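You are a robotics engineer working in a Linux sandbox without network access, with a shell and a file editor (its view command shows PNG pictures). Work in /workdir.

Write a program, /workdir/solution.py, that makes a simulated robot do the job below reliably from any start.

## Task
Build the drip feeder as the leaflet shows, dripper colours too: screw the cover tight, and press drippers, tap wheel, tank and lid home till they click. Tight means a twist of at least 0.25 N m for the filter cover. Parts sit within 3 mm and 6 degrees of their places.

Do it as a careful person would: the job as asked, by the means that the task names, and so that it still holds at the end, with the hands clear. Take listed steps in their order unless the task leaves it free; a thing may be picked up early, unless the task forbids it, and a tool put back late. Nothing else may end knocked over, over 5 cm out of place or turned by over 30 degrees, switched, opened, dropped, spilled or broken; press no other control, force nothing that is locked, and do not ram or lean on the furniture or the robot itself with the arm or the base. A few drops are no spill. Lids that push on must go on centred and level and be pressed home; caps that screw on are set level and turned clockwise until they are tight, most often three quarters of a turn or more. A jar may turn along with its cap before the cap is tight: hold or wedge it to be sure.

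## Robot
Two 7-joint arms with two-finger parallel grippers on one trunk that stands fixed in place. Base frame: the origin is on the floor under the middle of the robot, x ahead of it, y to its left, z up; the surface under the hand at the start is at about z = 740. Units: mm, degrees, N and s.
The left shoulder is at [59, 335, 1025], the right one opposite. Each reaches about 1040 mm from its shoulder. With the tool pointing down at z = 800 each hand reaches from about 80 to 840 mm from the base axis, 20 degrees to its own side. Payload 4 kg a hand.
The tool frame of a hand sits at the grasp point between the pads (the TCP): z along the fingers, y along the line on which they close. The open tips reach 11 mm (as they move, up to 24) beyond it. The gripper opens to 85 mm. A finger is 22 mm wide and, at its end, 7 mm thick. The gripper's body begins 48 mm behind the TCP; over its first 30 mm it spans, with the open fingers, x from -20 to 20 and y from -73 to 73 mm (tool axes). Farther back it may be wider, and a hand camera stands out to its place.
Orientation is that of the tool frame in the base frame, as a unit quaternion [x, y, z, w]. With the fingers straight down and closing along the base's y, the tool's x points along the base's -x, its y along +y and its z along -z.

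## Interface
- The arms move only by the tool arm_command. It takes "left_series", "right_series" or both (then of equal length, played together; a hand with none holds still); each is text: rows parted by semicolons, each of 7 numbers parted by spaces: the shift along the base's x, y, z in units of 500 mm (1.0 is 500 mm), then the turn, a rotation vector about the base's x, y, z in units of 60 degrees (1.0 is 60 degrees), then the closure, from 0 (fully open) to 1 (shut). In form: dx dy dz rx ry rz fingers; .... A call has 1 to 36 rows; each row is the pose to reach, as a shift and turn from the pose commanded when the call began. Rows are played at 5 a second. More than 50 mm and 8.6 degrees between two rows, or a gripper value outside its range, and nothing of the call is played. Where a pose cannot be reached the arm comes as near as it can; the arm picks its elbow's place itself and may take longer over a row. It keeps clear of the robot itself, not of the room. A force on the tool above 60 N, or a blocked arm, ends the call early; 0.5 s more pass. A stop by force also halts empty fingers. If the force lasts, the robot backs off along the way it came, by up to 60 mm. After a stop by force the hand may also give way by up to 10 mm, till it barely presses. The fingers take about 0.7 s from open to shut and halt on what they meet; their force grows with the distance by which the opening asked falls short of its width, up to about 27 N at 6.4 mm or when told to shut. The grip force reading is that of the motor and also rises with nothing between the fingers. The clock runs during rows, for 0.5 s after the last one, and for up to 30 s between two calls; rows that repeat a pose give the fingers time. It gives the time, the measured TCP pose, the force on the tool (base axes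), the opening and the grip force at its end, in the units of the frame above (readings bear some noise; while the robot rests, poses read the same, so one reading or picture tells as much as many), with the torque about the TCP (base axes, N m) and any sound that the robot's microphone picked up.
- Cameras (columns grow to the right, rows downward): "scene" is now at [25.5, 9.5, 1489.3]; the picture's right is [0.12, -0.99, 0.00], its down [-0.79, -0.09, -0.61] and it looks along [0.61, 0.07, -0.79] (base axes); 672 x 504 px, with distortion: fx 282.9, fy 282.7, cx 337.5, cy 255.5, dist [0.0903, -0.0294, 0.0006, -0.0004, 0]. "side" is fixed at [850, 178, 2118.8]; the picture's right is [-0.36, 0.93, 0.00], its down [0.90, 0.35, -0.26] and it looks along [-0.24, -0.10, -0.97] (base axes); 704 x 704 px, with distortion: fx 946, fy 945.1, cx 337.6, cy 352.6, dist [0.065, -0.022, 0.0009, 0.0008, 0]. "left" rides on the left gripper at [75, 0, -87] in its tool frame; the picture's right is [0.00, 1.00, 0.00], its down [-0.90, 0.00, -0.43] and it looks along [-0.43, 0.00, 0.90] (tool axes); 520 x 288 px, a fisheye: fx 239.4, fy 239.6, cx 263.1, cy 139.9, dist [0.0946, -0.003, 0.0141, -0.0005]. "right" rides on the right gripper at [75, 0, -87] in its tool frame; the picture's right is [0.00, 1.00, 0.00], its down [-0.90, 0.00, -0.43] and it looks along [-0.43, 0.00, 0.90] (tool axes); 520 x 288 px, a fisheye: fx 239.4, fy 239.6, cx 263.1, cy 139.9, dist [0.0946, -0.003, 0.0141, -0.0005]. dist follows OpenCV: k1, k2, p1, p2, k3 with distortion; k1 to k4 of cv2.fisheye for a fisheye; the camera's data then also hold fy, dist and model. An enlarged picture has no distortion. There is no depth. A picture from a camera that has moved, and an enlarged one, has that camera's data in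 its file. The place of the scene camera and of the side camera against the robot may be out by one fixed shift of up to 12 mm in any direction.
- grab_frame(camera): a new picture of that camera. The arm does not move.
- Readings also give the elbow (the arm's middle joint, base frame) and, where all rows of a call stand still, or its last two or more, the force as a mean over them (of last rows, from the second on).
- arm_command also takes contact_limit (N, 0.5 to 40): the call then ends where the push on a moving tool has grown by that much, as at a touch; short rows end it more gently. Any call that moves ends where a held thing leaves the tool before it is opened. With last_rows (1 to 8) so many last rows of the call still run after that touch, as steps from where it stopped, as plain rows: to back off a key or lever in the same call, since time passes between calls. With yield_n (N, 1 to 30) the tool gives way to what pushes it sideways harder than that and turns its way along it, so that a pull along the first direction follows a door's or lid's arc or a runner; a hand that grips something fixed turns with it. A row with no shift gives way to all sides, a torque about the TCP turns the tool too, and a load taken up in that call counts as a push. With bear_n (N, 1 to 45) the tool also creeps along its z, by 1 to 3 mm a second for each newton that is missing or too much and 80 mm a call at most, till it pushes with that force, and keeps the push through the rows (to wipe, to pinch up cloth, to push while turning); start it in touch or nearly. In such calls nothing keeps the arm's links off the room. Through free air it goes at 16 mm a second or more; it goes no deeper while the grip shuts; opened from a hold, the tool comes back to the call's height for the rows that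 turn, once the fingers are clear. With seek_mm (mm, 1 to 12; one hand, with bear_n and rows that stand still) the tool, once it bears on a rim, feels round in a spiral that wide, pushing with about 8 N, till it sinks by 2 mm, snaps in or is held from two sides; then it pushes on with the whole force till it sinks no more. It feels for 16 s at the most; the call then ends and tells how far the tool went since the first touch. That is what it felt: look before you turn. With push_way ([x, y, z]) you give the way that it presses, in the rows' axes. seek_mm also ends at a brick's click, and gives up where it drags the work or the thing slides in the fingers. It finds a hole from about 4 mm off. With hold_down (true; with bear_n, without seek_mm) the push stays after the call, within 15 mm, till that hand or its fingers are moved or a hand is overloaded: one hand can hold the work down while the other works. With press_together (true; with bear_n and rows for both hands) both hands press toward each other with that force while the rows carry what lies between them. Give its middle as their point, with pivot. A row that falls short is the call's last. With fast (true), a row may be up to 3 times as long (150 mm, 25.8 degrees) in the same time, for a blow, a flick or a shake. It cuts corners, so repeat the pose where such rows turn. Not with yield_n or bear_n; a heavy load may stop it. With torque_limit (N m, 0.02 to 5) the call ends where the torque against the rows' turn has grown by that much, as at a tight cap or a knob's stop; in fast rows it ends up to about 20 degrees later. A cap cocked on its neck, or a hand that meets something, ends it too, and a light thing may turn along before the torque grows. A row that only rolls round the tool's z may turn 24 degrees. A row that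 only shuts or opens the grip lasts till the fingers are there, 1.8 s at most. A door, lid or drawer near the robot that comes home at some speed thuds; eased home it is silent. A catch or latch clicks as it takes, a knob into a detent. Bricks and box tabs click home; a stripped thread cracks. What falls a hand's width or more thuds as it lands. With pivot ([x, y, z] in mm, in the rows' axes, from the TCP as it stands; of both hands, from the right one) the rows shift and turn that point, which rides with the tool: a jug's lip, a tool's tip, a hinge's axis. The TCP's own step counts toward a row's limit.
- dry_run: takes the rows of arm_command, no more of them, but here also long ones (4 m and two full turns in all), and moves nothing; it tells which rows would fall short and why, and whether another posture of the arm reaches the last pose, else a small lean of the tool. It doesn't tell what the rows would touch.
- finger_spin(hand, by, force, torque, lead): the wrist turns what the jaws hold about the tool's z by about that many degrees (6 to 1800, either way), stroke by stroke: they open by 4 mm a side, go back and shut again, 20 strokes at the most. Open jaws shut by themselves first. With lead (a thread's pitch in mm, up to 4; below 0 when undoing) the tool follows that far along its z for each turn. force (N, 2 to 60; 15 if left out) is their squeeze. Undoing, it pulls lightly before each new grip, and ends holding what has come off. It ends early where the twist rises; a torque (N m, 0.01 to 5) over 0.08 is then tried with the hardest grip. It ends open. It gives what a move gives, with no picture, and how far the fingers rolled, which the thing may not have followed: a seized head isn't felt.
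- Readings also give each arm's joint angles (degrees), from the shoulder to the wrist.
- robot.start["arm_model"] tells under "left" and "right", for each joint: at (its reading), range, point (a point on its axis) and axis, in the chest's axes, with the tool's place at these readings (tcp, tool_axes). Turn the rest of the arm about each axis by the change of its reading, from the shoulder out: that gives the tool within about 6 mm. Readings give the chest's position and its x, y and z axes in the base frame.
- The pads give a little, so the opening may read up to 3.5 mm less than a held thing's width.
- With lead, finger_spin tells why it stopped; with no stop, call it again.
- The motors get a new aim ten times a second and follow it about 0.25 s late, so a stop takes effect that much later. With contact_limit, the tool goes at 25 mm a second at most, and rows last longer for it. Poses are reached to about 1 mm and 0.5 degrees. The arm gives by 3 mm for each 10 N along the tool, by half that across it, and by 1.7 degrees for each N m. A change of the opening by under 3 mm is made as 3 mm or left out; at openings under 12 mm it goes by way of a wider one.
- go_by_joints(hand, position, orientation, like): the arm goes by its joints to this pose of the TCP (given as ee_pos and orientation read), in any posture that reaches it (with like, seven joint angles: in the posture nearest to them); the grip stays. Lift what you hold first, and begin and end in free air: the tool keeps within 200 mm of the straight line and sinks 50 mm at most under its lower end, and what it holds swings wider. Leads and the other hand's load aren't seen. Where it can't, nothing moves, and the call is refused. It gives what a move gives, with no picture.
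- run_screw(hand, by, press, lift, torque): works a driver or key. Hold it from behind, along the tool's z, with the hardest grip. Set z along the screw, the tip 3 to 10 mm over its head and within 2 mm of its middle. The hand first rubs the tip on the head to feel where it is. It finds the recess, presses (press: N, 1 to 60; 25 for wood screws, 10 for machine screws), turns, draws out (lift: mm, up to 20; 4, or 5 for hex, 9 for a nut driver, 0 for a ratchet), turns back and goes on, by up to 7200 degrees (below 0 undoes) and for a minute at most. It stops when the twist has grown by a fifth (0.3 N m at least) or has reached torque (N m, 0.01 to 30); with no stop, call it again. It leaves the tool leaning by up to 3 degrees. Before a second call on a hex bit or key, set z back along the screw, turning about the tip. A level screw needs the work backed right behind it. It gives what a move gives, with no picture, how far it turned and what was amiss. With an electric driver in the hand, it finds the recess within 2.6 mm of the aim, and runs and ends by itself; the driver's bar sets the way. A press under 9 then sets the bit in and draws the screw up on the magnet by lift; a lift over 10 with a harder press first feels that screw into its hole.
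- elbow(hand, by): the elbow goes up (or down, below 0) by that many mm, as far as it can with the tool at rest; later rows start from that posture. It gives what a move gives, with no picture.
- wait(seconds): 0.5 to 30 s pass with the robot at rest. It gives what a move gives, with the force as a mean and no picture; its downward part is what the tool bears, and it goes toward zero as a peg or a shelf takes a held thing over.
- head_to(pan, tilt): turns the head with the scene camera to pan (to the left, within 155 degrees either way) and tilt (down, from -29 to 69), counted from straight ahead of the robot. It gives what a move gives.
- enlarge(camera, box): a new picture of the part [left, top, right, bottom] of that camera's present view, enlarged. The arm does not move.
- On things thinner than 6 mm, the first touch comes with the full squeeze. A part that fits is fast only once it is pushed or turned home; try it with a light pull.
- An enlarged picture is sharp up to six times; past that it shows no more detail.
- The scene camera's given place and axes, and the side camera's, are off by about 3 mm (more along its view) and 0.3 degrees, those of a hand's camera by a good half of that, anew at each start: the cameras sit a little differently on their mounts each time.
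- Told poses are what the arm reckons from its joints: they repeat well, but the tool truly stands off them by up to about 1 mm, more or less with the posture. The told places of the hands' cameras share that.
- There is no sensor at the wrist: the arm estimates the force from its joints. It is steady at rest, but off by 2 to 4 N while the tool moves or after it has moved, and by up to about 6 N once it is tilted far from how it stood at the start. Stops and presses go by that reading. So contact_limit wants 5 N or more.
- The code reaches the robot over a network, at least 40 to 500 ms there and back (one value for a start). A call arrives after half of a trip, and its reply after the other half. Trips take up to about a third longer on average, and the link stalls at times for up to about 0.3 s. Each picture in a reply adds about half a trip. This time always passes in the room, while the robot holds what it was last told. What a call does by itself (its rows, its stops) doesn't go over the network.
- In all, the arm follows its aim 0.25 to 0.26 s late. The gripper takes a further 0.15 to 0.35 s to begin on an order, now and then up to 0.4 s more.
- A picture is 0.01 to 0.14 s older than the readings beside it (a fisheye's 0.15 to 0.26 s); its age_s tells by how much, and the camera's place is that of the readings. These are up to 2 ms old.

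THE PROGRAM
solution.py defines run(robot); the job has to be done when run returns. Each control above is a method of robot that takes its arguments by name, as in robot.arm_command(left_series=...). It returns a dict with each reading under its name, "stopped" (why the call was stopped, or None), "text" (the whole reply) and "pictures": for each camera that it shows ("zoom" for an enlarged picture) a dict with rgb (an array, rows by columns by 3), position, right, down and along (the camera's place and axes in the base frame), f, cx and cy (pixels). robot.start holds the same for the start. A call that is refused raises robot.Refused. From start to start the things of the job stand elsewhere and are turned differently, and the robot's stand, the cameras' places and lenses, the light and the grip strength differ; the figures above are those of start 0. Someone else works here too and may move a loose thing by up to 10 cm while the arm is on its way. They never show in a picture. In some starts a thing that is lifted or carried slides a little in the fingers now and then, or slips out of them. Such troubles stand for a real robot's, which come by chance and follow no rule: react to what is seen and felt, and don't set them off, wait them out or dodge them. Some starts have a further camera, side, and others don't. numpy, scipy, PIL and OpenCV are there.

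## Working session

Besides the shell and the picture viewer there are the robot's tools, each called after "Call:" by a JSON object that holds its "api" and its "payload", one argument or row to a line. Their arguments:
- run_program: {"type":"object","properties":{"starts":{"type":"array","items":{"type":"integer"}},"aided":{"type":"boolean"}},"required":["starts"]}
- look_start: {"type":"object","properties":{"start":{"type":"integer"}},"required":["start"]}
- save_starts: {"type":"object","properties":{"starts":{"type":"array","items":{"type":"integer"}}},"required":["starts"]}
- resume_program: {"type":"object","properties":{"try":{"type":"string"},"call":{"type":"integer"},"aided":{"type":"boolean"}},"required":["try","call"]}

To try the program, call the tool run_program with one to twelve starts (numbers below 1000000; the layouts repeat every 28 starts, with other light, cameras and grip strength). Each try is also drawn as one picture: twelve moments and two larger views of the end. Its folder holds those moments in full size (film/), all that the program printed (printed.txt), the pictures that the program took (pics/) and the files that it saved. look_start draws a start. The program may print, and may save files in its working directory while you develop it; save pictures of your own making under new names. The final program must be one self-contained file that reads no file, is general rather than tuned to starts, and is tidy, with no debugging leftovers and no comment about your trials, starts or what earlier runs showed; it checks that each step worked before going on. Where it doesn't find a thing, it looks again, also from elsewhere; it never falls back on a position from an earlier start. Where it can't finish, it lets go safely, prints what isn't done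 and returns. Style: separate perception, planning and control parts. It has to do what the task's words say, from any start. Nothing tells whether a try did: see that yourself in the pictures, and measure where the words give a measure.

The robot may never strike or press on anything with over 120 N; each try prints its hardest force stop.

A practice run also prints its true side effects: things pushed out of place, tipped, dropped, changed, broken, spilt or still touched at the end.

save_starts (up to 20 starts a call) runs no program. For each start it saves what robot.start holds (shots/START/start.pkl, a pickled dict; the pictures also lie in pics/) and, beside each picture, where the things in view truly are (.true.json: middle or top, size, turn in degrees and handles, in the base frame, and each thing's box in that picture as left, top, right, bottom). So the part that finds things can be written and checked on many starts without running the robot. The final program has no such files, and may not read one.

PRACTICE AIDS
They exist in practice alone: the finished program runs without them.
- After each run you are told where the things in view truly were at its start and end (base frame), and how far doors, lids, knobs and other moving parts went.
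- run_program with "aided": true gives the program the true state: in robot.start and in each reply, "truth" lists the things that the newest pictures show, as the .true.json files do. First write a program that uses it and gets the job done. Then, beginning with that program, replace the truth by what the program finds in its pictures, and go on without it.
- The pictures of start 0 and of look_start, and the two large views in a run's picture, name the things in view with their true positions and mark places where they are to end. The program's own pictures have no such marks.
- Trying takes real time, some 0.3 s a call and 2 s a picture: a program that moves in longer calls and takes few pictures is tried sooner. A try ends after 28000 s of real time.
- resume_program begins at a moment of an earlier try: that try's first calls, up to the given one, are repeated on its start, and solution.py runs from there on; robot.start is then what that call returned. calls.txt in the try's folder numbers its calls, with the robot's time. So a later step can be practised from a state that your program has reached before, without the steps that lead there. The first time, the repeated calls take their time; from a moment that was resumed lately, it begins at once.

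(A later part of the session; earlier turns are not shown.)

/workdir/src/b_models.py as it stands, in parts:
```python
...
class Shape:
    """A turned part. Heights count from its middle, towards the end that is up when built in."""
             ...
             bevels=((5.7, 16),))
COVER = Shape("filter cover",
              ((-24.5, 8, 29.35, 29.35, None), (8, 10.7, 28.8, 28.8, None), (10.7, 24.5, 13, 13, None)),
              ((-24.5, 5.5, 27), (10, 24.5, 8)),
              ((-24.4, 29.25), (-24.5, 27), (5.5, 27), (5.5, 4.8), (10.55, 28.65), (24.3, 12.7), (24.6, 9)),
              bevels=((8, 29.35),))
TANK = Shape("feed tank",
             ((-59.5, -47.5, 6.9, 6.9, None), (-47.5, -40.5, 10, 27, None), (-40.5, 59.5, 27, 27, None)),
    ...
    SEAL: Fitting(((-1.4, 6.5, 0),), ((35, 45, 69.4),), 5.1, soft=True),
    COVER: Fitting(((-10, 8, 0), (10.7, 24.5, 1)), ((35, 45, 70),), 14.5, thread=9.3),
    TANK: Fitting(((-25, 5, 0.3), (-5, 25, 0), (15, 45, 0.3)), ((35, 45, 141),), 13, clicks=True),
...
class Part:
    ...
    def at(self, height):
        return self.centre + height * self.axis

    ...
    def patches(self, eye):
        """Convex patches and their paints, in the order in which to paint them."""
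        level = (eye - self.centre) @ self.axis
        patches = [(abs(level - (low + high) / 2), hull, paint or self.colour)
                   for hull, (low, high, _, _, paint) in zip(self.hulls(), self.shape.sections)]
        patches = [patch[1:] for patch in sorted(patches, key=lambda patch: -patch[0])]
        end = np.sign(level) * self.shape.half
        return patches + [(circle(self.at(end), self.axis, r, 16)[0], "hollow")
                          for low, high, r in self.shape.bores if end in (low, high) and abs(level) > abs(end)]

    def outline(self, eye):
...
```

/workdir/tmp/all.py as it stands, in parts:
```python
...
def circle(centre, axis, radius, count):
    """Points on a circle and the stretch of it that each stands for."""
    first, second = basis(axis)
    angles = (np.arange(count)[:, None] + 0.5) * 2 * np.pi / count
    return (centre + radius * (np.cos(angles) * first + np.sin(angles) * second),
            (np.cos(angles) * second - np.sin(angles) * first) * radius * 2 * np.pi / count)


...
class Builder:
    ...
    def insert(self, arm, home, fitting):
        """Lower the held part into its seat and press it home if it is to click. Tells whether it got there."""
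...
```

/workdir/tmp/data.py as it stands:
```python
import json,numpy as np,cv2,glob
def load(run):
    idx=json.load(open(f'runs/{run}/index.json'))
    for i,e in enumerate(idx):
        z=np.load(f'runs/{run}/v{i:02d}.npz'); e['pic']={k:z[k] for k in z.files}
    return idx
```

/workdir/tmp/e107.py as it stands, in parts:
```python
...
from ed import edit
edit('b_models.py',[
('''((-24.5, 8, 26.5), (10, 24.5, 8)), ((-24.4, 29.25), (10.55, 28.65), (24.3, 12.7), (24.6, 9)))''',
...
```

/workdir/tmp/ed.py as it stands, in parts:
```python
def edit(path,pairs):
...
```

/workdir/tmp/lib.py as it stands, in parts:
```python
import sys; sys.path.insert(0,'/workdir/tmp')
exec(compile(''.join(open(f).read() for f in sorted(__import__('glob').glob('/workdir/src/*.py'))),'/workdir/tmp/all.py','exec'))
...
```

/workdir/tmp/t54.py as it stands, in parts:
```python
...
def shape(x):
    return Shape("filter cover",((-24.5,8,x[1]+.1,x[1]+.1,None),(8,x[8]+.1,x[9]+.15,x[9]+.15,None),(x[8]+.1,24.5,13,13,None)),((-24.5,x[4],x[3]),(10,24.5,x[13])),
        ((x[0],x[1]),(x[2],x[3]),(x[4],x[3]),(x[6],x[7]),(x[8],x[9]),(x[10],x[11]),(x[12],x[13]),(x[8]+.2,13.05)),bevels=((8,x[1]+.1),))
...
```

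```bash
cd /workdir; sed -n 283,322p src/c_perception.py; cat tmp/dev.py; cat tmp/flip.py; cat tmp/sum.sh tmp/lg.sh tmp/t47.py tmp/t35.py tmp/ed.py
```

```text
# Perception: finding the fixtures, the leaflet's colours and the parts
# ----------------------------------------------------------------------------------------

GRID_LOW, GRID_HIGH, GRID_CELL = vec(120, -960), vec(1200, 960), 4.0


def level_grid(view):
    """The pixels that show a grid over the plane of the table's top."""
    x, y = np.meshgrid(*(np.arange(low, high, GRID_CELL) for low, high in zip(GRID_LOW, GRID_HIGH)), indexing="ij")
    points = np.stack([x, y, np.full(x.shape, TABLE_Z)], -1)
    return view.project(points), view.shows(points)


def find_table(view):
    """The corners of the table's top, as far as it shows."""
    pixels, shown = level_grid(view)
    labels, count = ndimage.label(ndimage.binary_opening((view.sample(view.paints["table"], pixels) > 0.5) & shown, iterations=4))
    large = np.flatnonzero(np.bincount(labels.ravel()) * GRID_CELL ** 2 > 150 ** 2)
    cells = np.argwhere(np.isin(labels, large[large > 0]))
    return GRID_LOW + GRID_CELL * cv2.boxPoints(cv2.minAreaRect(cells.astype(np.int32)))


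def match_fixture(view, found):
    """The best rough match of a fixture in the neighbourhood of a guess."""
    scale = view.scale(found.centre)
    for yaws, cell, margin in ((np.arange(-40.0, 41.0, 4.0), 10, 220), (np.arange(-3.0, 3.1), 4, 60)):
        guesses = [replace(found, frame=found.frame.turned(turn(UP, yaw), found.centre)) for yaw in yaws]
        pixels = view.project(np.vstack([hull for hull, _ in found.patches(view.eye)]))
        found = match_things(view, guesses, pixels.min(0) - margin * scale, pixels.max(0) + margin * scale,
                             cell * scale)[0]
    return found


def find_fixture(view, kind, places, height_spread):
    """The board, feeder or leaflet, sought around these places."""
    found = max((match_fixture(view, kind(Frame(place, np.eye(3)))) for place in places), key=lambda one: one.score)
    fits = [fit_edges(view, replace(found, frame=found.frame.shifted(shift)), (20, 20, height_spread, 0, 0, 5),
                      8 * view.scale(found.centre)) for shift in (0 * X, 6 * X, -6 * X, 10 * X, -10 * X)]
    best = max(fits, key=lambda fit: fit.support)
    return replace(best.thing, score=best.support)

# ---- dev helpers
import builtins,json,time,pickle,traceback
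_log=open('log.txt','w')
np.set_printoptions(precision=1,suppress=True,linewidth=200)
def note(*a): builtins.print(*[round(x,2) if isinstance(x,float) else x for x in a],file=_log,flush=True)
def print(*a):
    note('PRINT',*a)
    if not a[0].startswith('Setback'): builtins.print(*a)
_S=dict(n=0,calls=0,link=None,views=[])
_call=Link.call
def _dev_call(self,name,**k):
    _S['link']=self; _S['calls']+=1
    try: r=_call(self,name,**k)
    except Trouble as e: note('  REFUSED',e); raise
    if name in('enlarge','grab_frame','head_to'): return r
    if name=='dry_run':
        if 'fall short' in r['text']: note('  dry',r['text'][:300].replace('\n',' '))
        return r
    hands=[h for h in('left','right') if h+'_series' in k or k.get('hand')==h]
    extra=[l for l in r['text'].split('\n') if l.strip() and not l.startswith(('left_','right_','chest','head','time','left j','right j','truth'))]
    opts={a:b for a,b in k.items() if not a.endswith('series') and a not in('hand','position','orientation','like')}
    for h in hands or ['right']:
        rows=k[h+'_series'].count(';')+1 if h+'_series' in k else name
        note(f"  #{_S['calls']} t{r['time']:.0f} {h[0]} {rows}",*[f'{a}={b}' for a,b in opts.items()],'p',vec(*r[h+'_ee_pos']),'F',vec(*r[h+'_wrist_force']),'Tz',r[h+'_torque'][2],'o',r[h+'_opening'],'g',r[h+'_grasp_force'],*(['STOP',r['stopped']] if r['stopped'] else []),*extra)
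    return r
Link.call=_dev_call
def _save(view,tag,things=(),blockers=(),**data):
    n=_S['n']; _S['n']+=1
    im=np.clip((view.rgb[:,:,::-1]/255.)**.8*255,0,255).astype(np.uint8).copy()
    for t in things:
        if t is None: continue
        for p in view.project(unhidden(*t.outline(view.eye),view.eye,blockers)[0]): cv2.circle(im,tuple(np.round(p*16).astype(int)),14,(255,0,255),-1,cv2.LINE_AA,4)
    cv2.putText(im,f'{n} {tag}',(4,22),0,.75,(0,255,255),2)
    cv2.imwrite(f'd{n:03d}.jpg',im)
    def plain(x):
        if isinstance(x,Part): return ('Part',x.shape.name,x.colour,x.centre,x.axis,x.spoke,x.score)
        if isinstance(x,Gripper): return ('Gripper',x.tool.p,x.tool.R,x.opening)
        if isinstance(x,Fixture): return (type(x).__name__,x.frame.p,x.frame.R,x.score)
        if isinstance(x,World): return ('World',plain(x.board),plain(x.feeder),plain(x.leaflet),[(h.origin,h.cell,h.outline_distance.astype(np.float32)) for h in x.heaps],plain(x.loose),plain(x.built),x.table)
        if isinstance(x,list): return [plain(y) for y in x]
        if isinstance(x,Shape): return ('Shape',x.name)
        return x
    pickle.dump(dict(tag=tag,png=cv2.imencode('.png',view.rgb)[1],p=view.frame.p,R=view.frame.R,focal=view.focal,middle=view.middle,truth=_S['link'].readings.get('truth'),**{k:plain(x) for k,x in data.items()}),open(f'd{n:03d}.pkl','wb'))
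    return n
def _true(part):
    T=[t for t in _S['link'].readings.get('truth') or [] if t['name']==part.name]
    if not T: return ''
    t=min(T,key=lambda t:norm(part.centre-t['centre'])); return f"err {part.centre-t['centre']} tilt {t['tilt']}/{angle_between(part.axis,UP):.0f}"
def _hook(name,after):
    owner,_,attr=name.rpartition('.')
    if (attr not in globals()) if not owner else not hasattr(globals()[owner],attr): return
    f=getattr(globals()[owner],attr) if owner else globals()[attr]
    def g(*a,**k):
        t=time.process_time(); r=f(*a,**k); after(r,time.process_time()-t,*a,**k); return r
    setattr(globals()[owner],attr,g) if owner else globals().__setitem__(attr,g)
def _h(r,t,view,world,part,gripper):
    n=_save(view,'again',[r],gripper.solids(),world=world,part=part,gripper=gripper)
    note(f' d{n} again',part.name,*(('moved',r.centre-part.centre,'ax',r.axis.round(2).tolist(),'s',r.score,_true(r)) if r else ('NONE',_true(part))))
_hook('find_again',_h)
def _h(r,t,view,gripper,part):
    n=_save(view,'held',[r],gripper.solids(),part=part,gripper=gripper)
    note(f' d{n} held',*(('slid',(r.centre-part.centre)@gripper.tool.R,'swung',rotvec(align(part.axis,r.axis))@gripper.tool.R,'s',r.score,_true(r)) if r else ('NONE',_true(part))))
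_hook('fit_held',_h)
def _h(r,t,view,world,wanted,hidden):
    n=_save(view,'survey',r,world=world,wanted=[(s.name,c) for s,c in wanted])
    note(f' d{n} survey {len(r)}/{len(wanted)} {t:.0f}s',[round(p.score*100) for p in r])
_hook('find_loose',_h)
def _h(g,t,*a):
    if g is None: return note('== NO GRASP',f'{t:.1f}s')
    note(f'== {g.part.name} {"fit" if g.seat else "SHIFT"} {g.arm.name} c{g.cost:.1f} at',g.part.centre,'ax',g.part.axis@g.tool.R,'mid',g.tool.to_local(g.part.centre),'open',g.opening,'z',g.tool.R[:,2],'gz',g.goal.R[:,2],f'{t:.1f}s')
_hook('plan_next_grasp',_h)
_hook('find_fixtures',lambda r,t,v: note('fixtures',r.board.score,r.feeder.score,r.leaflet.score,r.table.round().tolist()))
_hook('read_colour_order',lambda r,t,*a: note('colours',r))
_hook('Workcell.get_bearings',lambda r,t,b: note('prepared head',b.head.correction,'feeder',b.world.feeder.centre,b.world.feeder.score,'board',b.world.board.centre,'cams',*[a.camera.correction for a in b.arms]))
_fe=fit_edges
def fit_edges(*a,**k):
    r=_S['fit']=_fe(*a,**k); return r
def _h(r,t,view,world,point,blockers,slack):
    f=_S['fit']; n=_save(view,'mate',[f.thing],blockers,world=world,point=point,gripper=_S['arm'].gripper,held=[_S['arm'].held] if _S['arm'].load else [])
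    note(f' d{n} mate',r and (f.thing.centre-point,round(float(rotvec(r.frame.R@world.feeder.frame.R.T)[2]),1)),'hit',round(f.hit),'sup',f.support)
_hook('fit_feeder',_h)
def _h(r,t,view,part,blockers):
    f=_S['fit']; n=_save(view,'upright',[f.thing],blockers,part=part,gripper=_S['arm'].gripper)
    note(f' d{n} upright',part.name,r and r.centre-part.centre,'hit',round(f.hit),'sup',f.support,_true(f.thing))
_hook('fit_upright',_h)
def _h(r,t,view,part,blockers):
    n=_save(view,'seated',[r],blockers,part=part,gripper=_S['arm'].gripper)
    note(f' d{n} seated',part.name,*((r.centre-part.centre,'lean',angle_between(r.axis,UP),_true(r)) if r else ('NONE',_true(part))))
_hook('fit_seated',_h)
_play=Arm.play
def _dev_play(self,*a,**k): _S['arm']=self; return _play(self,*a,**k)
Arm.play=_dev_play
_hook('Builder.insert',lambda r,t,b,arm,home,f: note(' inserted',r,arm.tool.p-home.p))
_wp=PathPlanner.waypoints
def _dev_wp(self,*a): note('  WAYPOINTS'); return _wp(self,*a)
PathPlanner.waypoints=_dev_wp
_run=run
def run(robot):
    try: _run(robot)
    except Exception: note(traceback.format_exc()); builtins.print('DEV CRASH')
    note('END cpu',time.process_time(),'t',_S['link'].readings['time'],'calls',_S['calls'])
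# probe: drop the flat parts upside down first
def _flip(b,shape):
    w,cell=b.world,b.cell
    part=next(p for p in w.loose if p.shape is shape)
    lp=list_pinches
    def only(part): return [x for x in lp(part) if 12<angle_between(x[1].R[:,2],-UP)<45 and x[1].R[2,0]<0]
    globals()['list_pinches']=only
    try:
        gs=[g for g in (GraspPlanner(w,a,part).shifting(30) for a in cell.arms) if g]
        if not gs: return note('FLIP no grasp',shape.name)
        g=b.fetch(min(gs,key=lambda g:g.cost))
    finally: globals()['list_pinches']=lp
    if g is None: return note('FLIP no fetch')
    arm=g.arm; place=GraspPlanner(w,arm,arm.held).open_place
    poses=[Frame(place+UP*h,tool_axes(yaw,lean)) for yaw in AZIMUTHS for lean,h in((100,115),(90,75))]
    for pose in sorted(poses,key=lambda p:pose_cost(w,arm,p)+(p.p[2]-place[2]<100)*1.)[:4]:
        try: cell.travel(arm,pose); break
        except NoWay: pass
    note('FLIP',shape.name,'tilt',angle_between(arm.held.axis,UP),'at',arm.held.centre)
    arm.release(85); arm.shift(100*UP); cell.survey()
    note('FLIPPED',[(t['name'],t['tilt'],t['centre']) for t in cell.link.readings['truth'] if t['name']==shape.name])
_build=Builder.build
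def _b(self):
    self.cell.get_bearings(); self.ready=True
    for shape in (WHEEL,SEAL,COVER,LID):
        try: _flip(self,shape)
        except (Trouble,StopIteration) as e:
            note('FLIP trouble',repr(e))
            for arm in self.cell.arms: self.put_aside(arm)
            self.cell.survey()
    _build(self)
Builder.build=_b
#!/bin/bash
# sum.sh run-number : one-line-per-event digest
for d in /workdir/runs/$1_start*; do echo "--- $(basename $d) $(tail -1 $d/log.txt)"; python3 - $d/log.txt <<'P'
import sys,re
out=[]
for l in open(sys.argv[1]):
    m=re.match(r'== (\w+) (\w+) (fit|SHIFT) (\w)\w+ c([\d.]+)',l)
    if m: out.append(f"| {m[1][0]+m[2][:4]}{'~'*(m[3]!='fit')}{m[4].upper()}{float(m[5]):.0f}")
    elif 'seek_mm' in l: out.append('SEEK'+('!' if 'snap' in l else ''))
    elif 'bear_n' in l and 'snap' in l: out.append('p'+re.search(r'bear_n=(\d+)',l)[1])
    elif 'snap' in l: out.append('p0')
    elif 'heard' in l: out.append('HEARD '+l.split('heard:')[1].strip()[:30])
    elif l.startswith(' inserted False'): out.append('FAILINS')
    elif l.startswith('PRINT') and 'is built' not in l: out.append('['+l[6:].strip().replace('Setback: ','').replace('the commanded pose is now the measured one','')[:110]+']')
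    elif 'Traceback' in l or 'REFUSED' in l: out.append(l.strip()[:100])
    elif 'survey' in l and (m:=re.search(r'survey (\d+)/(\d+)',l)) and m[1]!=m[2]: out.append(f'S{m[1]}/{m[2]}')
    elif ' mate None' in l: out.append('m-')
print(' '.join(out)[:1500])
P
done
#!/bin/bash
# lg.sh run pattern before after
sed 's/stopped in row [0-9]* ([a-z]* hand): the force on the tool changed by as much as was asked; the commanded pose now lies on the row.s line, as far along as the tool got/LIM/g' /workdir/runs/$1/log.txt | grep -E -B${3:-0} -A${4:-0} "$2" | cut -c1-${5:-200}
# regression of find_again with score distribution: t47.py k n [pattern]
from lib import *
import lib
lib.LEAST_SCORE=0
k,n=map(int,sys.argv[1:3]); E=[]; t0=time.time()
F=sorted(glob.glob('runs/%s/d*.pkl'%(sys.argv[3] if len(sys.argv)>3 else '*_start*')))
F=[f for f in F if pickle.load(open(f,'rb'))['tag']=='again'][k::n]
for f in F:
    d=dump(f)
    if not d['truth']: continue
    w=d['world']; p=d['part']; w.forget(p)
    if '016_start5/' in f: w.board=Board(Frame(vec(639,-90,750),np.eye(3)))
    r=find_again(d['view'],w,p,d['gripper']); t=true_of(d,r or p)
    if t is None or r is None: print(f[5:-4],p.name,'not in view',r and round(r.score,2)); continue
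    e=r.centre-t['centre']; da=angle_between(r.axis,UP)-t['tilt']
    if p.shape is SCREEN: da=min(abs(da),abs(180-angle_between(r.axis,UP)-t['tilt']))
    E.append(norm(e))
    bad=norm(e)>3 or abs(da)>6
    if bad or r.score<.52: print('BAD' if bad else 'low',f[5:-4],p.name,e.round(1),round(da),round(r.score,2),flush=True)
print(len(E),'median',np.median(E).round(2),'time',round((time.time()-t0)/len(E),2))
from lib import *
import lib
rl=lib.refine_loose; ims=[]
def f(view,world,part,*a):
    e,r=rl(view,world,part,*a); L.append((e,r)); return e,r
lib.refine_loose=f
for n in sys.argv[1:]:
    d=dump(n); w=d['world']; p=d['part']; w.forget(p); L=[]
    find_again(d['view'],w,p,d['gripper']); L.sort(key=lambda x:-x[0])
    t=true_of(d,L[0][1] if L else p) or dict(centre=p.centre,tilt=-1)
    print(n,p.name,'tilt',t['tilt'],'|',*[f"{e:.0f} s{r.score:.2f} t{angle_between(r.axis,UP):.0f} d{norm(r.centre-t['centre']):.0f} |" for e,r in L[:5]])
    ims+=[draw(d['view'],[r for e,r in L[:1]],w.floors())]
ims+=[0*ims[0]]*(-len(ims)%4)
cv2.imwrite('tmp/m.jpg',np.vstack([np.hstack([cv2.resize(i,(400,400)) for i in ims[k:k+4]]) for k in range(0,len(ims),4)]))
def edit(path,pairs):
    path=path if '/' in path else '/workdir/src/'+path
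    s=open(path).read()
    for a,b in pairs:
        if isinstance(a,tuple):
            i=s.index(a[0]); j=s.index(a[1],i) if a[1] else len(s); s=s[:i]+b+s[j:]
        else:
            assert s.count(a)==1,(s.count(a),a); s=s.replace(a,b)
    open(path,'w').write(s)
```

```bash
cd /workdir; tmp/sum.sh 019 | tail -6; cat runs/019_start12/printed.txt | head -30; grep -n "PRINT" runs/019_start12/log.txt | cut -c1-200
```

```text
--- 019_start4 END cpu 653.65 t 1565.7 calls 635
HEARD thud HEARD thud HEARD thud HEARD thud stopped in row 18 (left h | gdripR2 p18 | rdripR4 p18 | bdripR6 p18 | rdripR8 p18 HEARD pop | gdrip~R2 | gdripR4 p18 | bdrip~R4 | bdripR4 p18 | twheeR1 p0 | fscreL3 | osealR7 | fcoveL0 [the filter cover does not come to rest over its place.] | fcoveL1 [the filter cover is not where it was.] S2/3 | fcoveL0 | fcove~L8 | fcoveL2 | ftankL3 SEEK p25 | tlidL2 | tlid~L8 | tlidL5 | tlid~L7 [the tank lid is not where it was.] | tlidL2 p18
--- 019_start7 END cpu 1686.13 t 1660.7 calls 666
HEARD thud HEARD thud | rdripR4 p18 | bdripR5 p18 | gdripR5 p18 | gdripR5 p18 | rdripR8 p18 | bdrip~R4 | bdripR4 p25 | twheeR1 | twhee~L8 | twheeL2 p12 | fscreR3 | osealR3 | fcoveL1 | ftankL2 p25 | tlidL2 | tlid~L8 | tlidL2 [the fingers missed the tank lid.] | tlid~L8 | tlidL2 | tlid~R8 | tlidR2 [the fingers missed the tank lid.] | tlidL2 | tlid~L8 | tlidL2 | tlid~L8 | tlidL2 | tlid~L8 | tlidL2 [the fingers missed the tank lid.] | tlid~L8 | tlidR2 | tlid~R8 | tlid~L7 [the left arm was stopped in row 21 (left hand): the held thing left the tool; .] | tlidR2 p18
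--- 019_start8 END cpu 491.54 t 1351.6 calls 536
HEARD thud S11/12 HEARD thud S11/12 | gdripR5 p12 | gdripR6 p18 | rdripR7 p18 | bdrip~L4 | bdripL5 p18 | rdrip~R3 | rdripL5 p18 | bdrip~L4 | bdripL4 p18 | twheeR1 p12 | fscreL3 | osealL3 | oseal~L9 | osealL5 | osealL6 | fcoveL1 | ftankL3 p25 | tlidL2 | tlid~R8 | tlidL2 p12
Not done: filter cover, feed tank, tank lid.
219:PRINT Setback: the fingers met something on their way to the blue dripper.
321:PRINT Setback: the right arm was stopped in row 15 (right hand): the held thing left the tool; the commanded pose is now the measured one.
416:PRINT Setback: the filter cover does not go home.
430:PRINT Setback: the filter cover is not where it was.
468:PRINT Setback: the filter cover does not come to rest over its place.
499:PRINT Setback: the filter cover is not to be made out in the fingers.
509:PRINT Setback: the filter cover is not where it was.
540:PRINT Setback: the right arm was stopped in row 3 (right hand): the held thing left the tool; the commanded pose is now the measured one.
544:PRINT Setback: the right arm was stopped in row 17 (right hand): the held thing left the tool; the commanded pose is now the measured one.
563:PRINT Setback: the left arm was stopped in row 9 (left hand): the held thing left the tool; the commanded pose is now the measured one.
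590:PRINT Setback: the fingers met something on their way to the filter cover.
599:PRINT Setback: the filter cover is not where it was.
639:PRINT Setback: the filter cover is not where it was.
649:PRINT Setback: the fingers met something on their way to the filter cover.
666:PRINT Setback: the fingers met something on their way to the filter cover.
672:PRINT Setback: the filter cover is not where it was.
674:PRINT Not done: filter cover, feed tank, tank lid.
```

```bash
cd /workdir; sed 's/stopped in row [0-9]* ([a-z]* hand): the force on the tool changed by as much as was asked; the commanded pose now lies on the row.s line, as far along as the tool got/LIM/g' runs/019_start12/log.txt | sed -n '378,420p;500,565p' | cut -c1-190
```

```text
  #464 t940 r 5 p [689.2 104.9 857.1] F [-0.2 -1.1 -0.5] Tz 0.05 o 57.7 g 31.4
  #466 t942 r 5 p [691.7 103.9 862.5] F [-0.7 -0.9 -0.7] Tz 0.09 o 57.7 g 31.8
 d100 held slid [-0.4 -0.6  1. ] swung [0.3 0.  0.1] s 0.5 err [ -1.   -1.6 -10.9] tilt 178/1
 d101 mate (array([-0.3, -0.9, -0.3]), -0.7) hit 776 sup 0.71
 d102 mate (array([-0.1,  0.4,  0.5]), 0.0) hit 156 sup 0.8
  #470 t945 r 3 p [692.  103.4 847.6] F [-0.5 -0.7 -0.6] Tz 0.14 o 57.7 g 31.6
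 d103 held slid [ 0.7  0.2 -0.9] swung [ 0.9 -0.2  0.3] s 0.49 err [-0.4 -0.8 -9.8] tilt 178/1
 d104 mate (array([ 0.4,  0.5, -0. ]), 0.3) hit 754 sup 0.74
 d105 mate (array([-0. ,  0.7,  0.3]), 0.0) hit 134 sup 0.62
  #474 t948 r 2 p [692.6 103.8 846.6] F [-0.4 -0.4  0.2] Tz 0.21 o 57.7 g 31.4
  #475 t950 r 7 contact_limit=6 p [692.9 104.5 846.7] F [-0.3 -0.6  0.5] Tz 0.18 o 57.7 g 31.9 STOP LIM LIM
  #476 t967 r 8 bear_n=12 push_way=[0, 0, -1] seek_mm=4 p [692.9 104.5 846.5] F [-1.2 -2.3  8.9] Tz 0.04 o 57.7 g 31.6 the right tool went since the first touch: [-0.3, 0.2, 0.0]
 inserted False [ 0.5  0.9 21.4]
  #477 t968 r 3 p [691.2 103.5 853.9] F [ 0.1 -0.7 -0.9] Tz 0.12 o 57.7 g 30.9
 d106 held slid [-0.1 -0.4  0.4] swung [-0.2  0.1 -0.1] s 0.52 err [-0.5 -0.5 -9.9] tilt 177/0
 d107 mate (array([-0.4,  0. , -0.1]), -0.0) hit 779 sup 0.72
 d108 mate (array([-0.1,  0.5,  0.7]), 0.0) hit 154 sup 0.73
  #481 t971 r 2 p [692.6 103.7 846.9] F [-0.3 -1.8 -0.1] Tz 0.14 o 57.7 g 31.0
 d109 held slid [-0.5 -0.  -0.1] swung [0.5 0.7 0.2] s 0.54 err [-0.2 -0.8 -9.9] tilt 177/1
 d110 mate (array([-0.1, -0.1,  0.1]), -0.0) hit 731 sup 0.74
 d111 mate (array([0. , 0.7, 0.6]), 0.0) hit 156 sup 0.72
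  #485 t974 r 2 p [692.4 103.5 847. ] F [-0.4 -2.1  0. ] Tz 0.14 o 57.7 g 31.7
  #486 t976 r 7 contact_limit=6 p [692.7 104.  847.1] F [ 0.4 -1.5  0.1] Tz 0.14 o 57.7 g 30.9 STOP LIM LIM
  #487 t993 r 8 bear_n=12 push_way=[0, 0, -1] seek_mm=4 p [693.  103.6 846.9] F [ 0.7 -0.3  6.4] Tz 0.27 o 57.7 g 31.7 the right tool went since the first touch: [0.2, -0.9, 0.0]
 inserted False [ 0.7 -0.3 21.3]
  #488 t994 r 3 p [690.7 102.6 855.4] F [ 0.5 -1.5 -1.4] Tz 0.22 o 57.7 g 31.7
 d112 held slid [-0.6 -0.   0.9] swung [-0.6  0.4 -0.2] s 0.56 err [ -1.1  -1.3 -11.5] tilt 177/1
 d113 mate (array([ 0.4, -0.1, -0.1]), -0.1) hit 820 sup 0.72
 d114 mate (array([-0. ,  0.9,  0.1]), 0.4) hit 169 sup 0.65
  #492 t997 r 2 p [693.3 105.2 847.7] F [-0.1 -1.8 -1.1] Tz 0.3 o 57.7 g 31.5
 d115 held slid [ 0.9 -0.2 -1.1] swung [0.5 0.8 0.2] s 0.5 err [ -0.7  -1.2 -10. ] tilt 177/1
 d116 mate (array([ 0. , -0.9, -0.1]), -0.4) hit 727 sup 0.74
 d117 mate (array([0. , 1. , 0.4]), 0.0) hit 121 sup 0.56
  #496 t1001 r 2 p [693.  103.7 847.5] F [-0.4 -2.  -1. ] Tz 0.17 o 57.7 g 31.0
  #497 t1002 r 7 contact_limit=6 p [693.3 103.9 847.3] F [-1.6 -1.3 -0.4] Tz 0.23 o 57.7 g 31.4 STOP LIM LIM
  #498 t1019 r 8 bear_n=12 push_way=[0, 0, -1] seek_mm=4 p [693.4 103.2 847. ] F [-0.8 -0.9  7.2] Tz 0.07 o 57.7 g 31.8 the right tool went since the first touch: [0.1, -1.7, -0.1]
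 inserted False [ 0.5 -0.5 21.6]
  #499 t1020 r 3 p [692.3 102.2 853.8] F [-0.9 -1.2 -1. ] Tz -0.09 o 57.7 g 30.9
PRINT Setback: the filter cover does not go home.
  #500 t1022 r wait seconds=1 p [692.6 102.1 854.1] F [-0.8 -1.3 -0.8] Tz -0.09 o 57.7 g 31.6
 d118 held slid [-1.1 -0.2  1.1] swung [-0.7 -0.7 -0.2] s 0.55 err [ -0.7  -2.1 -11. ] tilt 175/1
  #503 t1028 r 23 p [436.5 -75.1 798.3] F [-1.3 -1.5 -0.1] Tz -0.16 o 57.7 g 31.2
  #504 t1030 r 6 contact_limit=6 p [437.9 -74.8 775.4] F [-1.1 -1.4  0.8] Tz -0.02 o 57.7 g 31.6
  #621 t1188 r wait seconds=1 p [ 379.  -560.4  999.7] F [-0.9 -0.8  0.2] Tz 0.04 o 73.5 g 0.1
 d149 held slid [ 0.4  0.  -9.2] swung [-1.3  2.2 -0.2] s 0.35 err [0.5 2.1 6.1] tilt 179/2
  #624 t1194 l 23 p [482.6 162.7 764.9] F [-0.5  1.  14.2] Tz -0.02 o 57.7 g 32.0
  #626 t1196 l 5 p [485.6 159.8 783.2] F [ 0.  -0.4  2. ] Tz 0.16 o 57.7 g 31.5
  #628 t1197 l 5 p [486.3 160.1 787.9] F [-2.4  2.   0.6] Tz -0.11 o 57.7 g 31.4
  #629 t1199 l 6 contact_limit=6 p [485.7 158.4 765.1] F [-1.4  0.2  3.7] Tz 0.27 o 57.7 g 31.7
  #630 t1201 l 3 p [485.8 158.7 765.1] F [-0.8  0.6  3.9] Tz 0.15 o 73.5 g 0.1
  #631 t1203 l 6 p [476.4 166.5 824.1] F [-1.8  0.5 -0.1] Tz -0.14 o 73.5 g 0.1
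 d150 again filter cover NONE err [0.4 4.2 7.3] tilt 137/18
PRINT Setback: the filter cover is not where it was.
  #634 t1209 l 15 p [379.6 560.6 999.8] F [ 0.4 -0.6  0.5] Tz -0.03 o 73.5 g 0.1
 d151 survey 2/3 2s [60, 69]
  #644 t1217 l 16 p [627.8  66.8 949.4] F [-4.1 -0.4  2.8] Tz -0.15 o 85.2 g 0.1
  #647 t1220 l 8 p [ 469.7  130.6 1031.1] F [-1.5 -1.9  1.6] Tz 0.14 o 85.2 g 0.1
 d152 survey 1/1 2s [54]
== filter cover fit right c1.2 at [470.  165.5 777.7] ax [ 0.3 -0.  -0.9] mid [0.3 0.  9.3] open 74.7 z [ 0.5 -0.1 -0.9] gz [ 0.3  0.1 -0.9] 1.1s
  #653 t1226 l 13 p [380.4 559.3 999.1] F [-2.4  0.4  0.9] Tz -0.07 o 85.2 g 0.0
  #655 t1231 r 20 p [431.  169.7 846.7] F [ 1.3 -1.5  1.2] Tz 0.24 o 73.5 g 0.0
 d153 again filter cover moved [ 3.8 -1.6 -0.3] ax [-0.69, 0.57, 0.45] s 0.5 err [-5.2  3.9 11.4] tilt 137/63
  #657 t1235 r 3 p [432.4 158.7 848.7] F [ 0.  -0.8  0.6] Tz 0.27 o 73.5 g 0.0
  #658 t1236 r 3 p [453.2 161.9 814. ] F [ 0.6 -1.9  1.2] Tz 0.37 o 73.5 g 0.1
  #659 t1238 r 7 contact_limit=8 p [467.9 162.1 789.1] F [ 0.2 -2.   0.8] Tz 0.46 o 73.5 g 0.0
  #660 t1240 r 3 p [467.9 162.2 789.8] F [ 0.4 -1.9  3.1] Tz 0.45 o 58.9 g 34.2
  #661 t1242 r 5 p [468.3 162.3 839.2] F [ 1.5 -1.7  0.1] Tz 0.32 o 58.9 g 33.7
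  #663 t1246 r 18 p [679.9 106.3 873.5] F [-1.3 -3.2 10.2] Tz 0.34 o 58.9 g 33.8
  #665 t1248 r 5 p [680.2 107.2 871.9] F [-2.3 -2.4 17.6] Tz 0.34 o 58.0 g 33.4
  #667 t1249 r 5 p [682.7 103.9 865.2] F [-1.9 -3.3 18.4] Tz 0.22 o 58.0 g 31.7
 d154 held slid [-1.2  0.2 -1.9] swung [ -0.7 -10.1  -0.6] s 0.54 err [  2.5 -10.6   4. ] tilt 142/10
 d155 mate (array([ 0.1,  1.3, -0.1]), -0.1) hit 547 sup 0.73
 d156 mate (array([ 0.1, -0.1, -0.2]), -0.1) hit 189 sup 0.69
  #672 t1253 r 5 p [683.  103.  861.5] F [-0.4 -5.7 16.9] Tz 0.13 o 58.0 g 31.8
  #674 t1255 r 5 p [680.4 106.7 861.5] F [ 0.9 -4.7 15.1] Tz 0.14 o 58.0 g 31.2
 d157 held slid [ 5.9 -0.3  0.2] swung [0.1 1.9 0.1] s 0.53 err [ 1.  -6.   6.7] tilt 144/2
 d158 mate (array([-0.1, -0.1,  0.3]), -0.2) hit 396 sup 0.76
 d159 mate (array([-0. , -0.2,  0.2]), -0.1) hit 266 sup 0.72
  #678 t1258 r 4 p [680.6 104.2 852.7] F [-0.3 -3.2 24.4] Tz 0.2 o 58.0 g 31.5
 d160 held slid [ 4.8 -0.  -3.8] swung [0.5 1.  0.7] s 0.64 err [ 1.2 -6.8  4.9] tilt 141/2
 d161 mate (array([-0.2,  0.8, -0.3]), 0.3) hit 377 sup 0.72
 d162 mate (array([ 0.1, -0. , -0.2]), -0.1) hit 230 sup 0.74
  #682 t1262 r 3 p [684.7 101.5 833.2] F [-2.2 -1.   1.7] Tz 0.01 o 29.1 g 35.1 STOP stopped in row 3 (right hand): the held thing left the tool; the commanded pose is now the measured one s
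PRINT Setback: the right arm was stopped in row 3 (right hand): the held thing left the tool; the commanded pose is now the measured one.
  #683 t1263 r wait seconds=1 p [684.7 101.5 833.3] F [-2.9 -0.8  0.9] Tz 0.02 o 29.1 g 34.6
 d163 held NONE err [-52.7 -95.3  59.8] tilt 144/1
  #686 t1268 r 21 p [479.8 -48.3 798.9] F [ 0.4 -0.3  0.6] Tz 0.16 o 0.0 g 28.3 STOP stopped in row 17 (right hand): the held thing left the tool; the commanded pose is now the measured one 
PRINT Setback: the right arm was stopped in row 17 (right hand): the held thing left the tool; the commanded pose is now the measured one.
  #687 t1270 r wait seconds=1 p [479.4 -48.2 799. ] F [ 0.5 -0.6  0.9] Tz 0.16 o 0.0 g 27.9
  #689 t1274 r 18 p [ 380.  -560.9 1000.1] F [ 0.3 -1.3 -1.3] Tz 0.11 o 0.0 g 27.7
 d164 survey 3/3 7s [59, 72, 70]
  #699 t1288 l 18 p [813.2  96.2 924.8] F [-0.9 -0.8  1. ] Tz -0.05 o 85.2 g 0.1
  #702 t1290 l 6 p [770.2  96.9 890.7] F [0.6 0.8 2.8] Tz 0.07 o 85.2 g 0.2
  #705 t1295 l 17 p [379.9 559.4 999.6] F [-1.2 -0.2  0.9] Tz -0.14 o 85.2 g 0.0
  #707 t1300 r 24 p [768.8  96.7 889.9] F [ 0.7 -1.6  0.3] Tz 0.34 o 85.2 g 0.1
== filter cover SHIFT left c1.1 at [714.8 205.7 787.9] ax [ 0.7 -0.  -0.7] mid [ 0.   0.  11.8] open 74.2 z [ 0.  0. -1.] gz [-0.6 -0.4 -0.7] 5.2s
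  #710 t1311 r 23 p [ 421.2 -490.8  988.9] F [-0.7 -0.7 -1.1] Tz 0.06 o 85.2 g 0.1
  #712 t1313 r 5 p [ 380.1 -560.1  999.8] F [-0.3  0.   0. ] Tz 0.15 o 85.2 g 0.1
  #714 t1317 l 15 p [714.7 205.7 870. ] F [-2.5  1.6  1.9] Tz -0.02 o 74.4 g 0.2
 d165 again filter cover moved [ 0.6 -1.  -0.4] ax [-0.65, -0.09, 0.75] s 0.4 err [-10.6  -2.3  11.5] tilt 137/41
  #716 t1320 l 2 p [715.4 205.2 868.5] F [-2.   0.   2.4] Tz -0.09 o 74.4 g 0.1
  #717 t1322 l 3 p [715.5 205.2 829.3] F [-3.2  0.   2.9] Tz 0.0 o 74.4 g 0.0
  #718 t1324 l 7 contact_limit=8 p [715.6 204.2 799.6] F [ 0.6 -0.8  2.3] Tz 0.04 o 74.4 g 0.0
  #719 t1326 l 3 p [715.1 204.  800. ] F [-1.8 -0.8  1.6] Tz 0.08 o 58.9 g 34.7
  #720 t1327 l 5 p [715.  203.7 849.5] F [-1.   1.4  1. ] Tz -0.25 o 58.9 g 34.7
  #722 t1329 l 18 p [597.3 184.7 854.5] F [-2.8  0.2  2.5] Tz -0.1 o 47.7 g 0.0 STOP stopped in row 9 (left hand): the held thing left the tool; the commanded pose is now the measured one st
PRINT Setback: the left arm was stopped in row 9 (left hand): the held thing left the tool; the commanded pose is now the measured one.
  #723 t1331 r wait seconds=1 p [ 380.1 -560.2  999.8] F [-0.4 -0.9 -0.1] Tz 0.02 o 85.2 g 0.1
  #725 t1334 l 14 p [ 379.7  560.3 1000.2] F [-0.7 -0.5  0.5] Tz -0.23 o 0.0 g 28.1
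```

```bash
cd /workdir; export OMP_NUM_THREADS=1 OPENBLAS_NUM_THREADS=1; cat tmp/lib.py; cat > tmp/e108.py <<'E'
import sys; sys.path.insert(0,'/workdir/tmp')
from ed import edit
edit('b_models.py',[(('COVER = Shape(','TANK = Shape('),'''COVER = Shape("filter cover",
              ((-24.5, 8, 29.3, 29.3, None), (8, 9.65, 29.05, 29.05, None), (9.65, 24.5, 13, 13, None)),
              ((-24.5, 5.25, 27), (10, 24.5, 7.5)),
              ((-24.6, 29.2), (-24.1, 27), (5.25, 27), (5.5, 4.9), (9.6, 28.9), (9.75, 13.05), (24.6, 13.05), (23.6, 7.5)),
              bevels=((8, 29.3),))
'''),
('(10.7, 24.5, 1)), ((35, 45, 70)','(10, 24.5, 1)), ((35, 45, 70)'),
('''        end = np.sign(level) * self.shape.half
        return patches + [(circle(self.at(end), self.axis, r, 16)[0], "hollow")
                          for low, high, r in self.shape.bores if end in (low, high) and abs(level) > abs(end)]
''','''        half = self.shape.half
        return patches + [(circle(self.at(np.sign(level) * half), self.axis, r, 16)[0], "hollow")
                          for low, high, r in self.shape.bores if high - low == 2 * half and abs(level) > half]
''')])
E
python3 tmp/e108.py; (python3 tmp/t47.py 0 2 '019_*' > tmp/o0.txt & python3 tmp/t47.py 1 2 '019_*' > tmp/o1.txt; wait); cat tmp/o0.txt tmp/o1.txt | sort
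```

```text
import sys; sys.path.insert(0,'/workdir/tmp')
exec(compile(''.join(open(f).read() for f in sorted(__import__('glob').glob('/workdir/src/*.py'))),'/workdir/tmp/all.py','exec'))
open('/workdir/tmp/all.py','w').write(''.join(open(f).read() for f in sorted(__import__('glob').glob('/workdir/src/*.py'))))
from data import *; from mont import mont
import time
np.set_printoptions(precision=2,suppress=True,linewidth=170)
def draw(view,things,blockers=(),im=None,z=1):
    if im is None:
        im=np.clip((view.rgb[:,:,::-1]/255.)**.8*255,0,255).astype(np.uint8)
        im=cv2.resize(im,None,fx=z,fy=z,interpolation=cv2.INTER_CUBIC)
    for t in things:
        px=view.project(unhidden(*t.outline(view.eye),view.eye,blockers)[0])
        for p in px: cv2.circle(im,tuple(np.round(((p+.5)*z-.5)*16).astype(int)),16,(255,0,255),-1,cv2.LINE_AA,4)
    return im
def tool_of(e,side): return Frame(vec(*e['read'][side+'_ee_pos']),Rotation.from_quat(e['read'][side+'_orientation']).as_matrix())
def views(run):
    idx=json.load(open(f'/workdir/runs/{run}/index.json'))
    for i,e in enumerate(idx):
        e['view']=View(cv2.imread(f'/workdir/runs/{run}/v{i:03d}.png')[:,:,::-1].copy(),Frame(vec(*e['p']),np.array(e['R'])),e['focal'],vec(*e['middle'])) if 'rgb' not in e else None
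    return idx
def truth0(s):
    T={}
    for c in ('side','scene'):
        for t in json.load(open(f'/workdir/shots/{s%28}/pics/000_{c}.true.json'))['things']: T[t['name'],tuple(t.get('centre',()))]=t
    return list(T.values())
STARTS=[0,4,7,8,13,14,16,21]
import pickle,glob
SH={s.name:s for s in SEARCH_ORDER}
def table_of(c): return c[:2]+np.array([(-410,-755),(390,-755),(390,755),(-410,755)],float)
def unplain(x):
    if isinstance(x,tuple) and x and isinstance(x[0],str):
        k=x[0]
        if k=='Part': return Part(SH[x[1]],*x[2:])
        if k=='Gripper': return Gripper(Frame(x[1],x[2]),x[3])
        if k in('Board','Feeder','Leaflet'): return globals()[k](Frame(x[1],x[2]),x[3])
        if k=='World': return World(x[7] if len(x)>7 else table_of(x[1][1]),unplain(x[1]),unplain(x[2]),unplain(x[3]),[Heap(*h) for h in x[4]],unplain(x[5]),unplain(x[6]))
        if k=='Shape': return SH[x[1]]
    if isinstance(x,list) and x and isinstance(x[0],tuple): return [unplain(y) for y in x]
    return x
def dump(f):
    d=pickle.load(open(f if f.startswith(('/','runs')) else f'/workdir/runs/{f}.pkl','rb'))
    d={k:unplain(v) for k,v in d.items()}
    d['view']=View(cv2.imdecode(d['png'],1),Frame(d['p'],d['R']),d['focal'],d['middle']); d['file']=f
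    if 'world' in d and 'part' in d:
        m=[p for p in d['world'].loose if norm(p.centre-d['part'].centre)<1e-6]
        if m: d['part']=m[0]
    return d
def dumps(pat,tag):
    for f in sorted(glob.glob(f'runs/{pat}/d*.pkl')):
        if pickle.load(open(f,'rb'))['tag']==tag: yield dump(f)
def true_of(d,part):
    T=[t for t in d['truth'] or [] if t['name']==part.name]
    return min(T,key=lambda t:norm(part.centre-t['centre'])) if T else None
127 median 1.35 time 1.1
128 median 1.36 time 1.14
BAD 019_start0/d149 filter cover [-0.8  0.4  2.5] -180 0.7
BAD 019_start0/d213 tank lid [1.1 6.7 5.5] -17 0.27
BAD 019_start0/d216 tank lid [-1.5 -4.4  0.6] -2 0.5
BAD 019_start12/d153 filter cover [ 2.8 -1.6  3.6] -13 0.59
BAD 019_start12/d165 filter cover [-11.1  -2.6  11.7] -95 0.41
BAD 019_start12/d170 filter cover [-0.2 -3.2  0.7] 0 0.6
BAD 019_start12/d172 filter cover [  73.5 -307.7   18.6] -100 0.45
BAD 019_start12/d173 filter cover [  62.2 -308.    12.3] -84 0.4
BAD 019_start12/d180 filter cover [275.9 -88.6 694.2] 1 0.33
BAD 019_start12/d182 filter cover [ 385.3 -203.5  699.5] -90 0.29
BAD 019_start12/d184 filter cover [ 373.9 -212.   695.1] 12 0.32
BAD 019_start12/d185 filter cover [ 380.8 -209.6  694.6] 4 0.43
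BAD 019_start12/d186 filter cover [ 371.4 -225.1  697.2] -7 0.5
BAD 019_start12/d188 filter cover [ 375.3 -218.3  701.8] -25 0.4
BAD 019_start13/d094 filter cover [-9.3 -8.2 11.2] -93 0.54
BAD 019_start4/d007 tank lid [-4.2  1.8 -0.2] 0 0.53
BAD 019_start4/d134 tank lid [6.9 4.8 4.1] -11 0.33
BAD 019_start4/d135 tank lid [3.6 4.6 0.6] -1 0.46
BAD 019_start4/d137 tank lid [5.9 2.3 2.2] 149 0.17
BAD 019_start7/d122 tank lid [-5.1  3.3  4.2] -171 0.49
low 019_start0/d209 tank lid [-0.9 -2.  -0.1] 0 0.51
low 019_start7/d140 tank lid [-0.1 -1.9  0. ] -2 0.52
low 019_start8/d005 filter cover [ 0.7  1.  -0.2] 0 0.34
```

```bash
cd /workdir; export OMP_NUM_THREADS=1 OPENBLAS_NUM_THREADS=1; python3 tmp/t35.py 019_start0/d149 019_start0/d213 019_start0/d216 019_start12/d153 019_start12/d165 019_start13/d094 019_start4/d007 019_start4/d134 019_start4/d135 019_start4/d137 019_start7/d122 019_start8/d005
```

```text
019_start0/d149 filter cover tilt 180 | 412 s0.70 t0 d3 | 412 s0.70 t0 d3 | 370 s0.69 t180 d1 | 231 s0.58 t13 d7 | 158 s0.48 t13 d8 |
019_start0/d213 tank lid tilt 147 | 49 s0.27 t130 d9 | 41 s0.24 t131 d15 | 34 s0.22 t128 d14 | 34 s0.27 t25 d10 | 31 s0.21 t128 d17 |
019_start0/d216 tank lid tilt 147 | 79 s0.50 t145 d5 | 78 s0.50 t145 d5 | 78 s0.50 t145 d5 | 77 s0.50 t145 d6 | 75 s0.49 t145 d5 |
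019_start12/d153 filter cover tilt 137 | 236 s0.59 t124 d5 | 232 s0.59 t134 d3 | 228 s0.58 t134 d3 | 212 s0.56 t126 d4 | 194 s0.54 t134 d4 |
019_start12/d165 filter cover tilt 137 | 115 s0.41 t42 d16 | 113 s0.40 t42 d16 | 110 s0.40 t42 d16 | 110 s0.40 t42 d16 | 109 s0.39 t42 d16 |
019_start13/d094 filter cover tilt 137 | 208 s0.54 t44 d17 | 208 s0.54 t44 d17 | 204 s0.55 t43 d17 | 187 s0.51 t44 d17 | 186 s0.53 t41 d16 |
019_start4/d007 tank lid tilt 0 | 118 s0.53 t0 d5 | 118 s0.52 t0 d5 | 118 s0.52 t0 d5 | 117 s0.52 t0 d5 | 114 s0.52 t0 d5 |
019_start4/d134 tank lid tilt 147 | 23 s0.33 t136 d9 | 22 s0.30 t132 d12 | 21 s0.26 t139 d13 | 21 s0.28 t128 d16 | 20 s0.27 t130 d13 |
019_start4/d135 tank lid tilt 147 | 65 s0.46 t146 d6 | 63 s0.45 t146 d6 | 63 s0.45 t146 d6 | 63 s0.45 t146 d6 | 60 s0.44 t146 d6 |
019_start4/d137 tank lid tilt 0 | 13 s0.17 t149 d7 | 12 s0.18 t145 d8 | 12 s0.18 t145 d8 | 8 s0.12 t141 d17 | 8 s0.12 t141 d17 |
019_start7/d122 tank lid tilt 180 | 88 s0.49 t9 d7 | 73 s0.41 t0 d9 | 73 s0.41 t0 d9 | 66 s0.39 t0 d9 | 66 s0.39 t0 d9 |
019_start8/d005 filter cover tilt 0 | 138 s0.34 t0 d1 | 138 s0.34 t0 d1 | 133 s0.34 t0 d1 | 126 s0.33 t0 d1 | 125 s0.33 t0 d1 |
```

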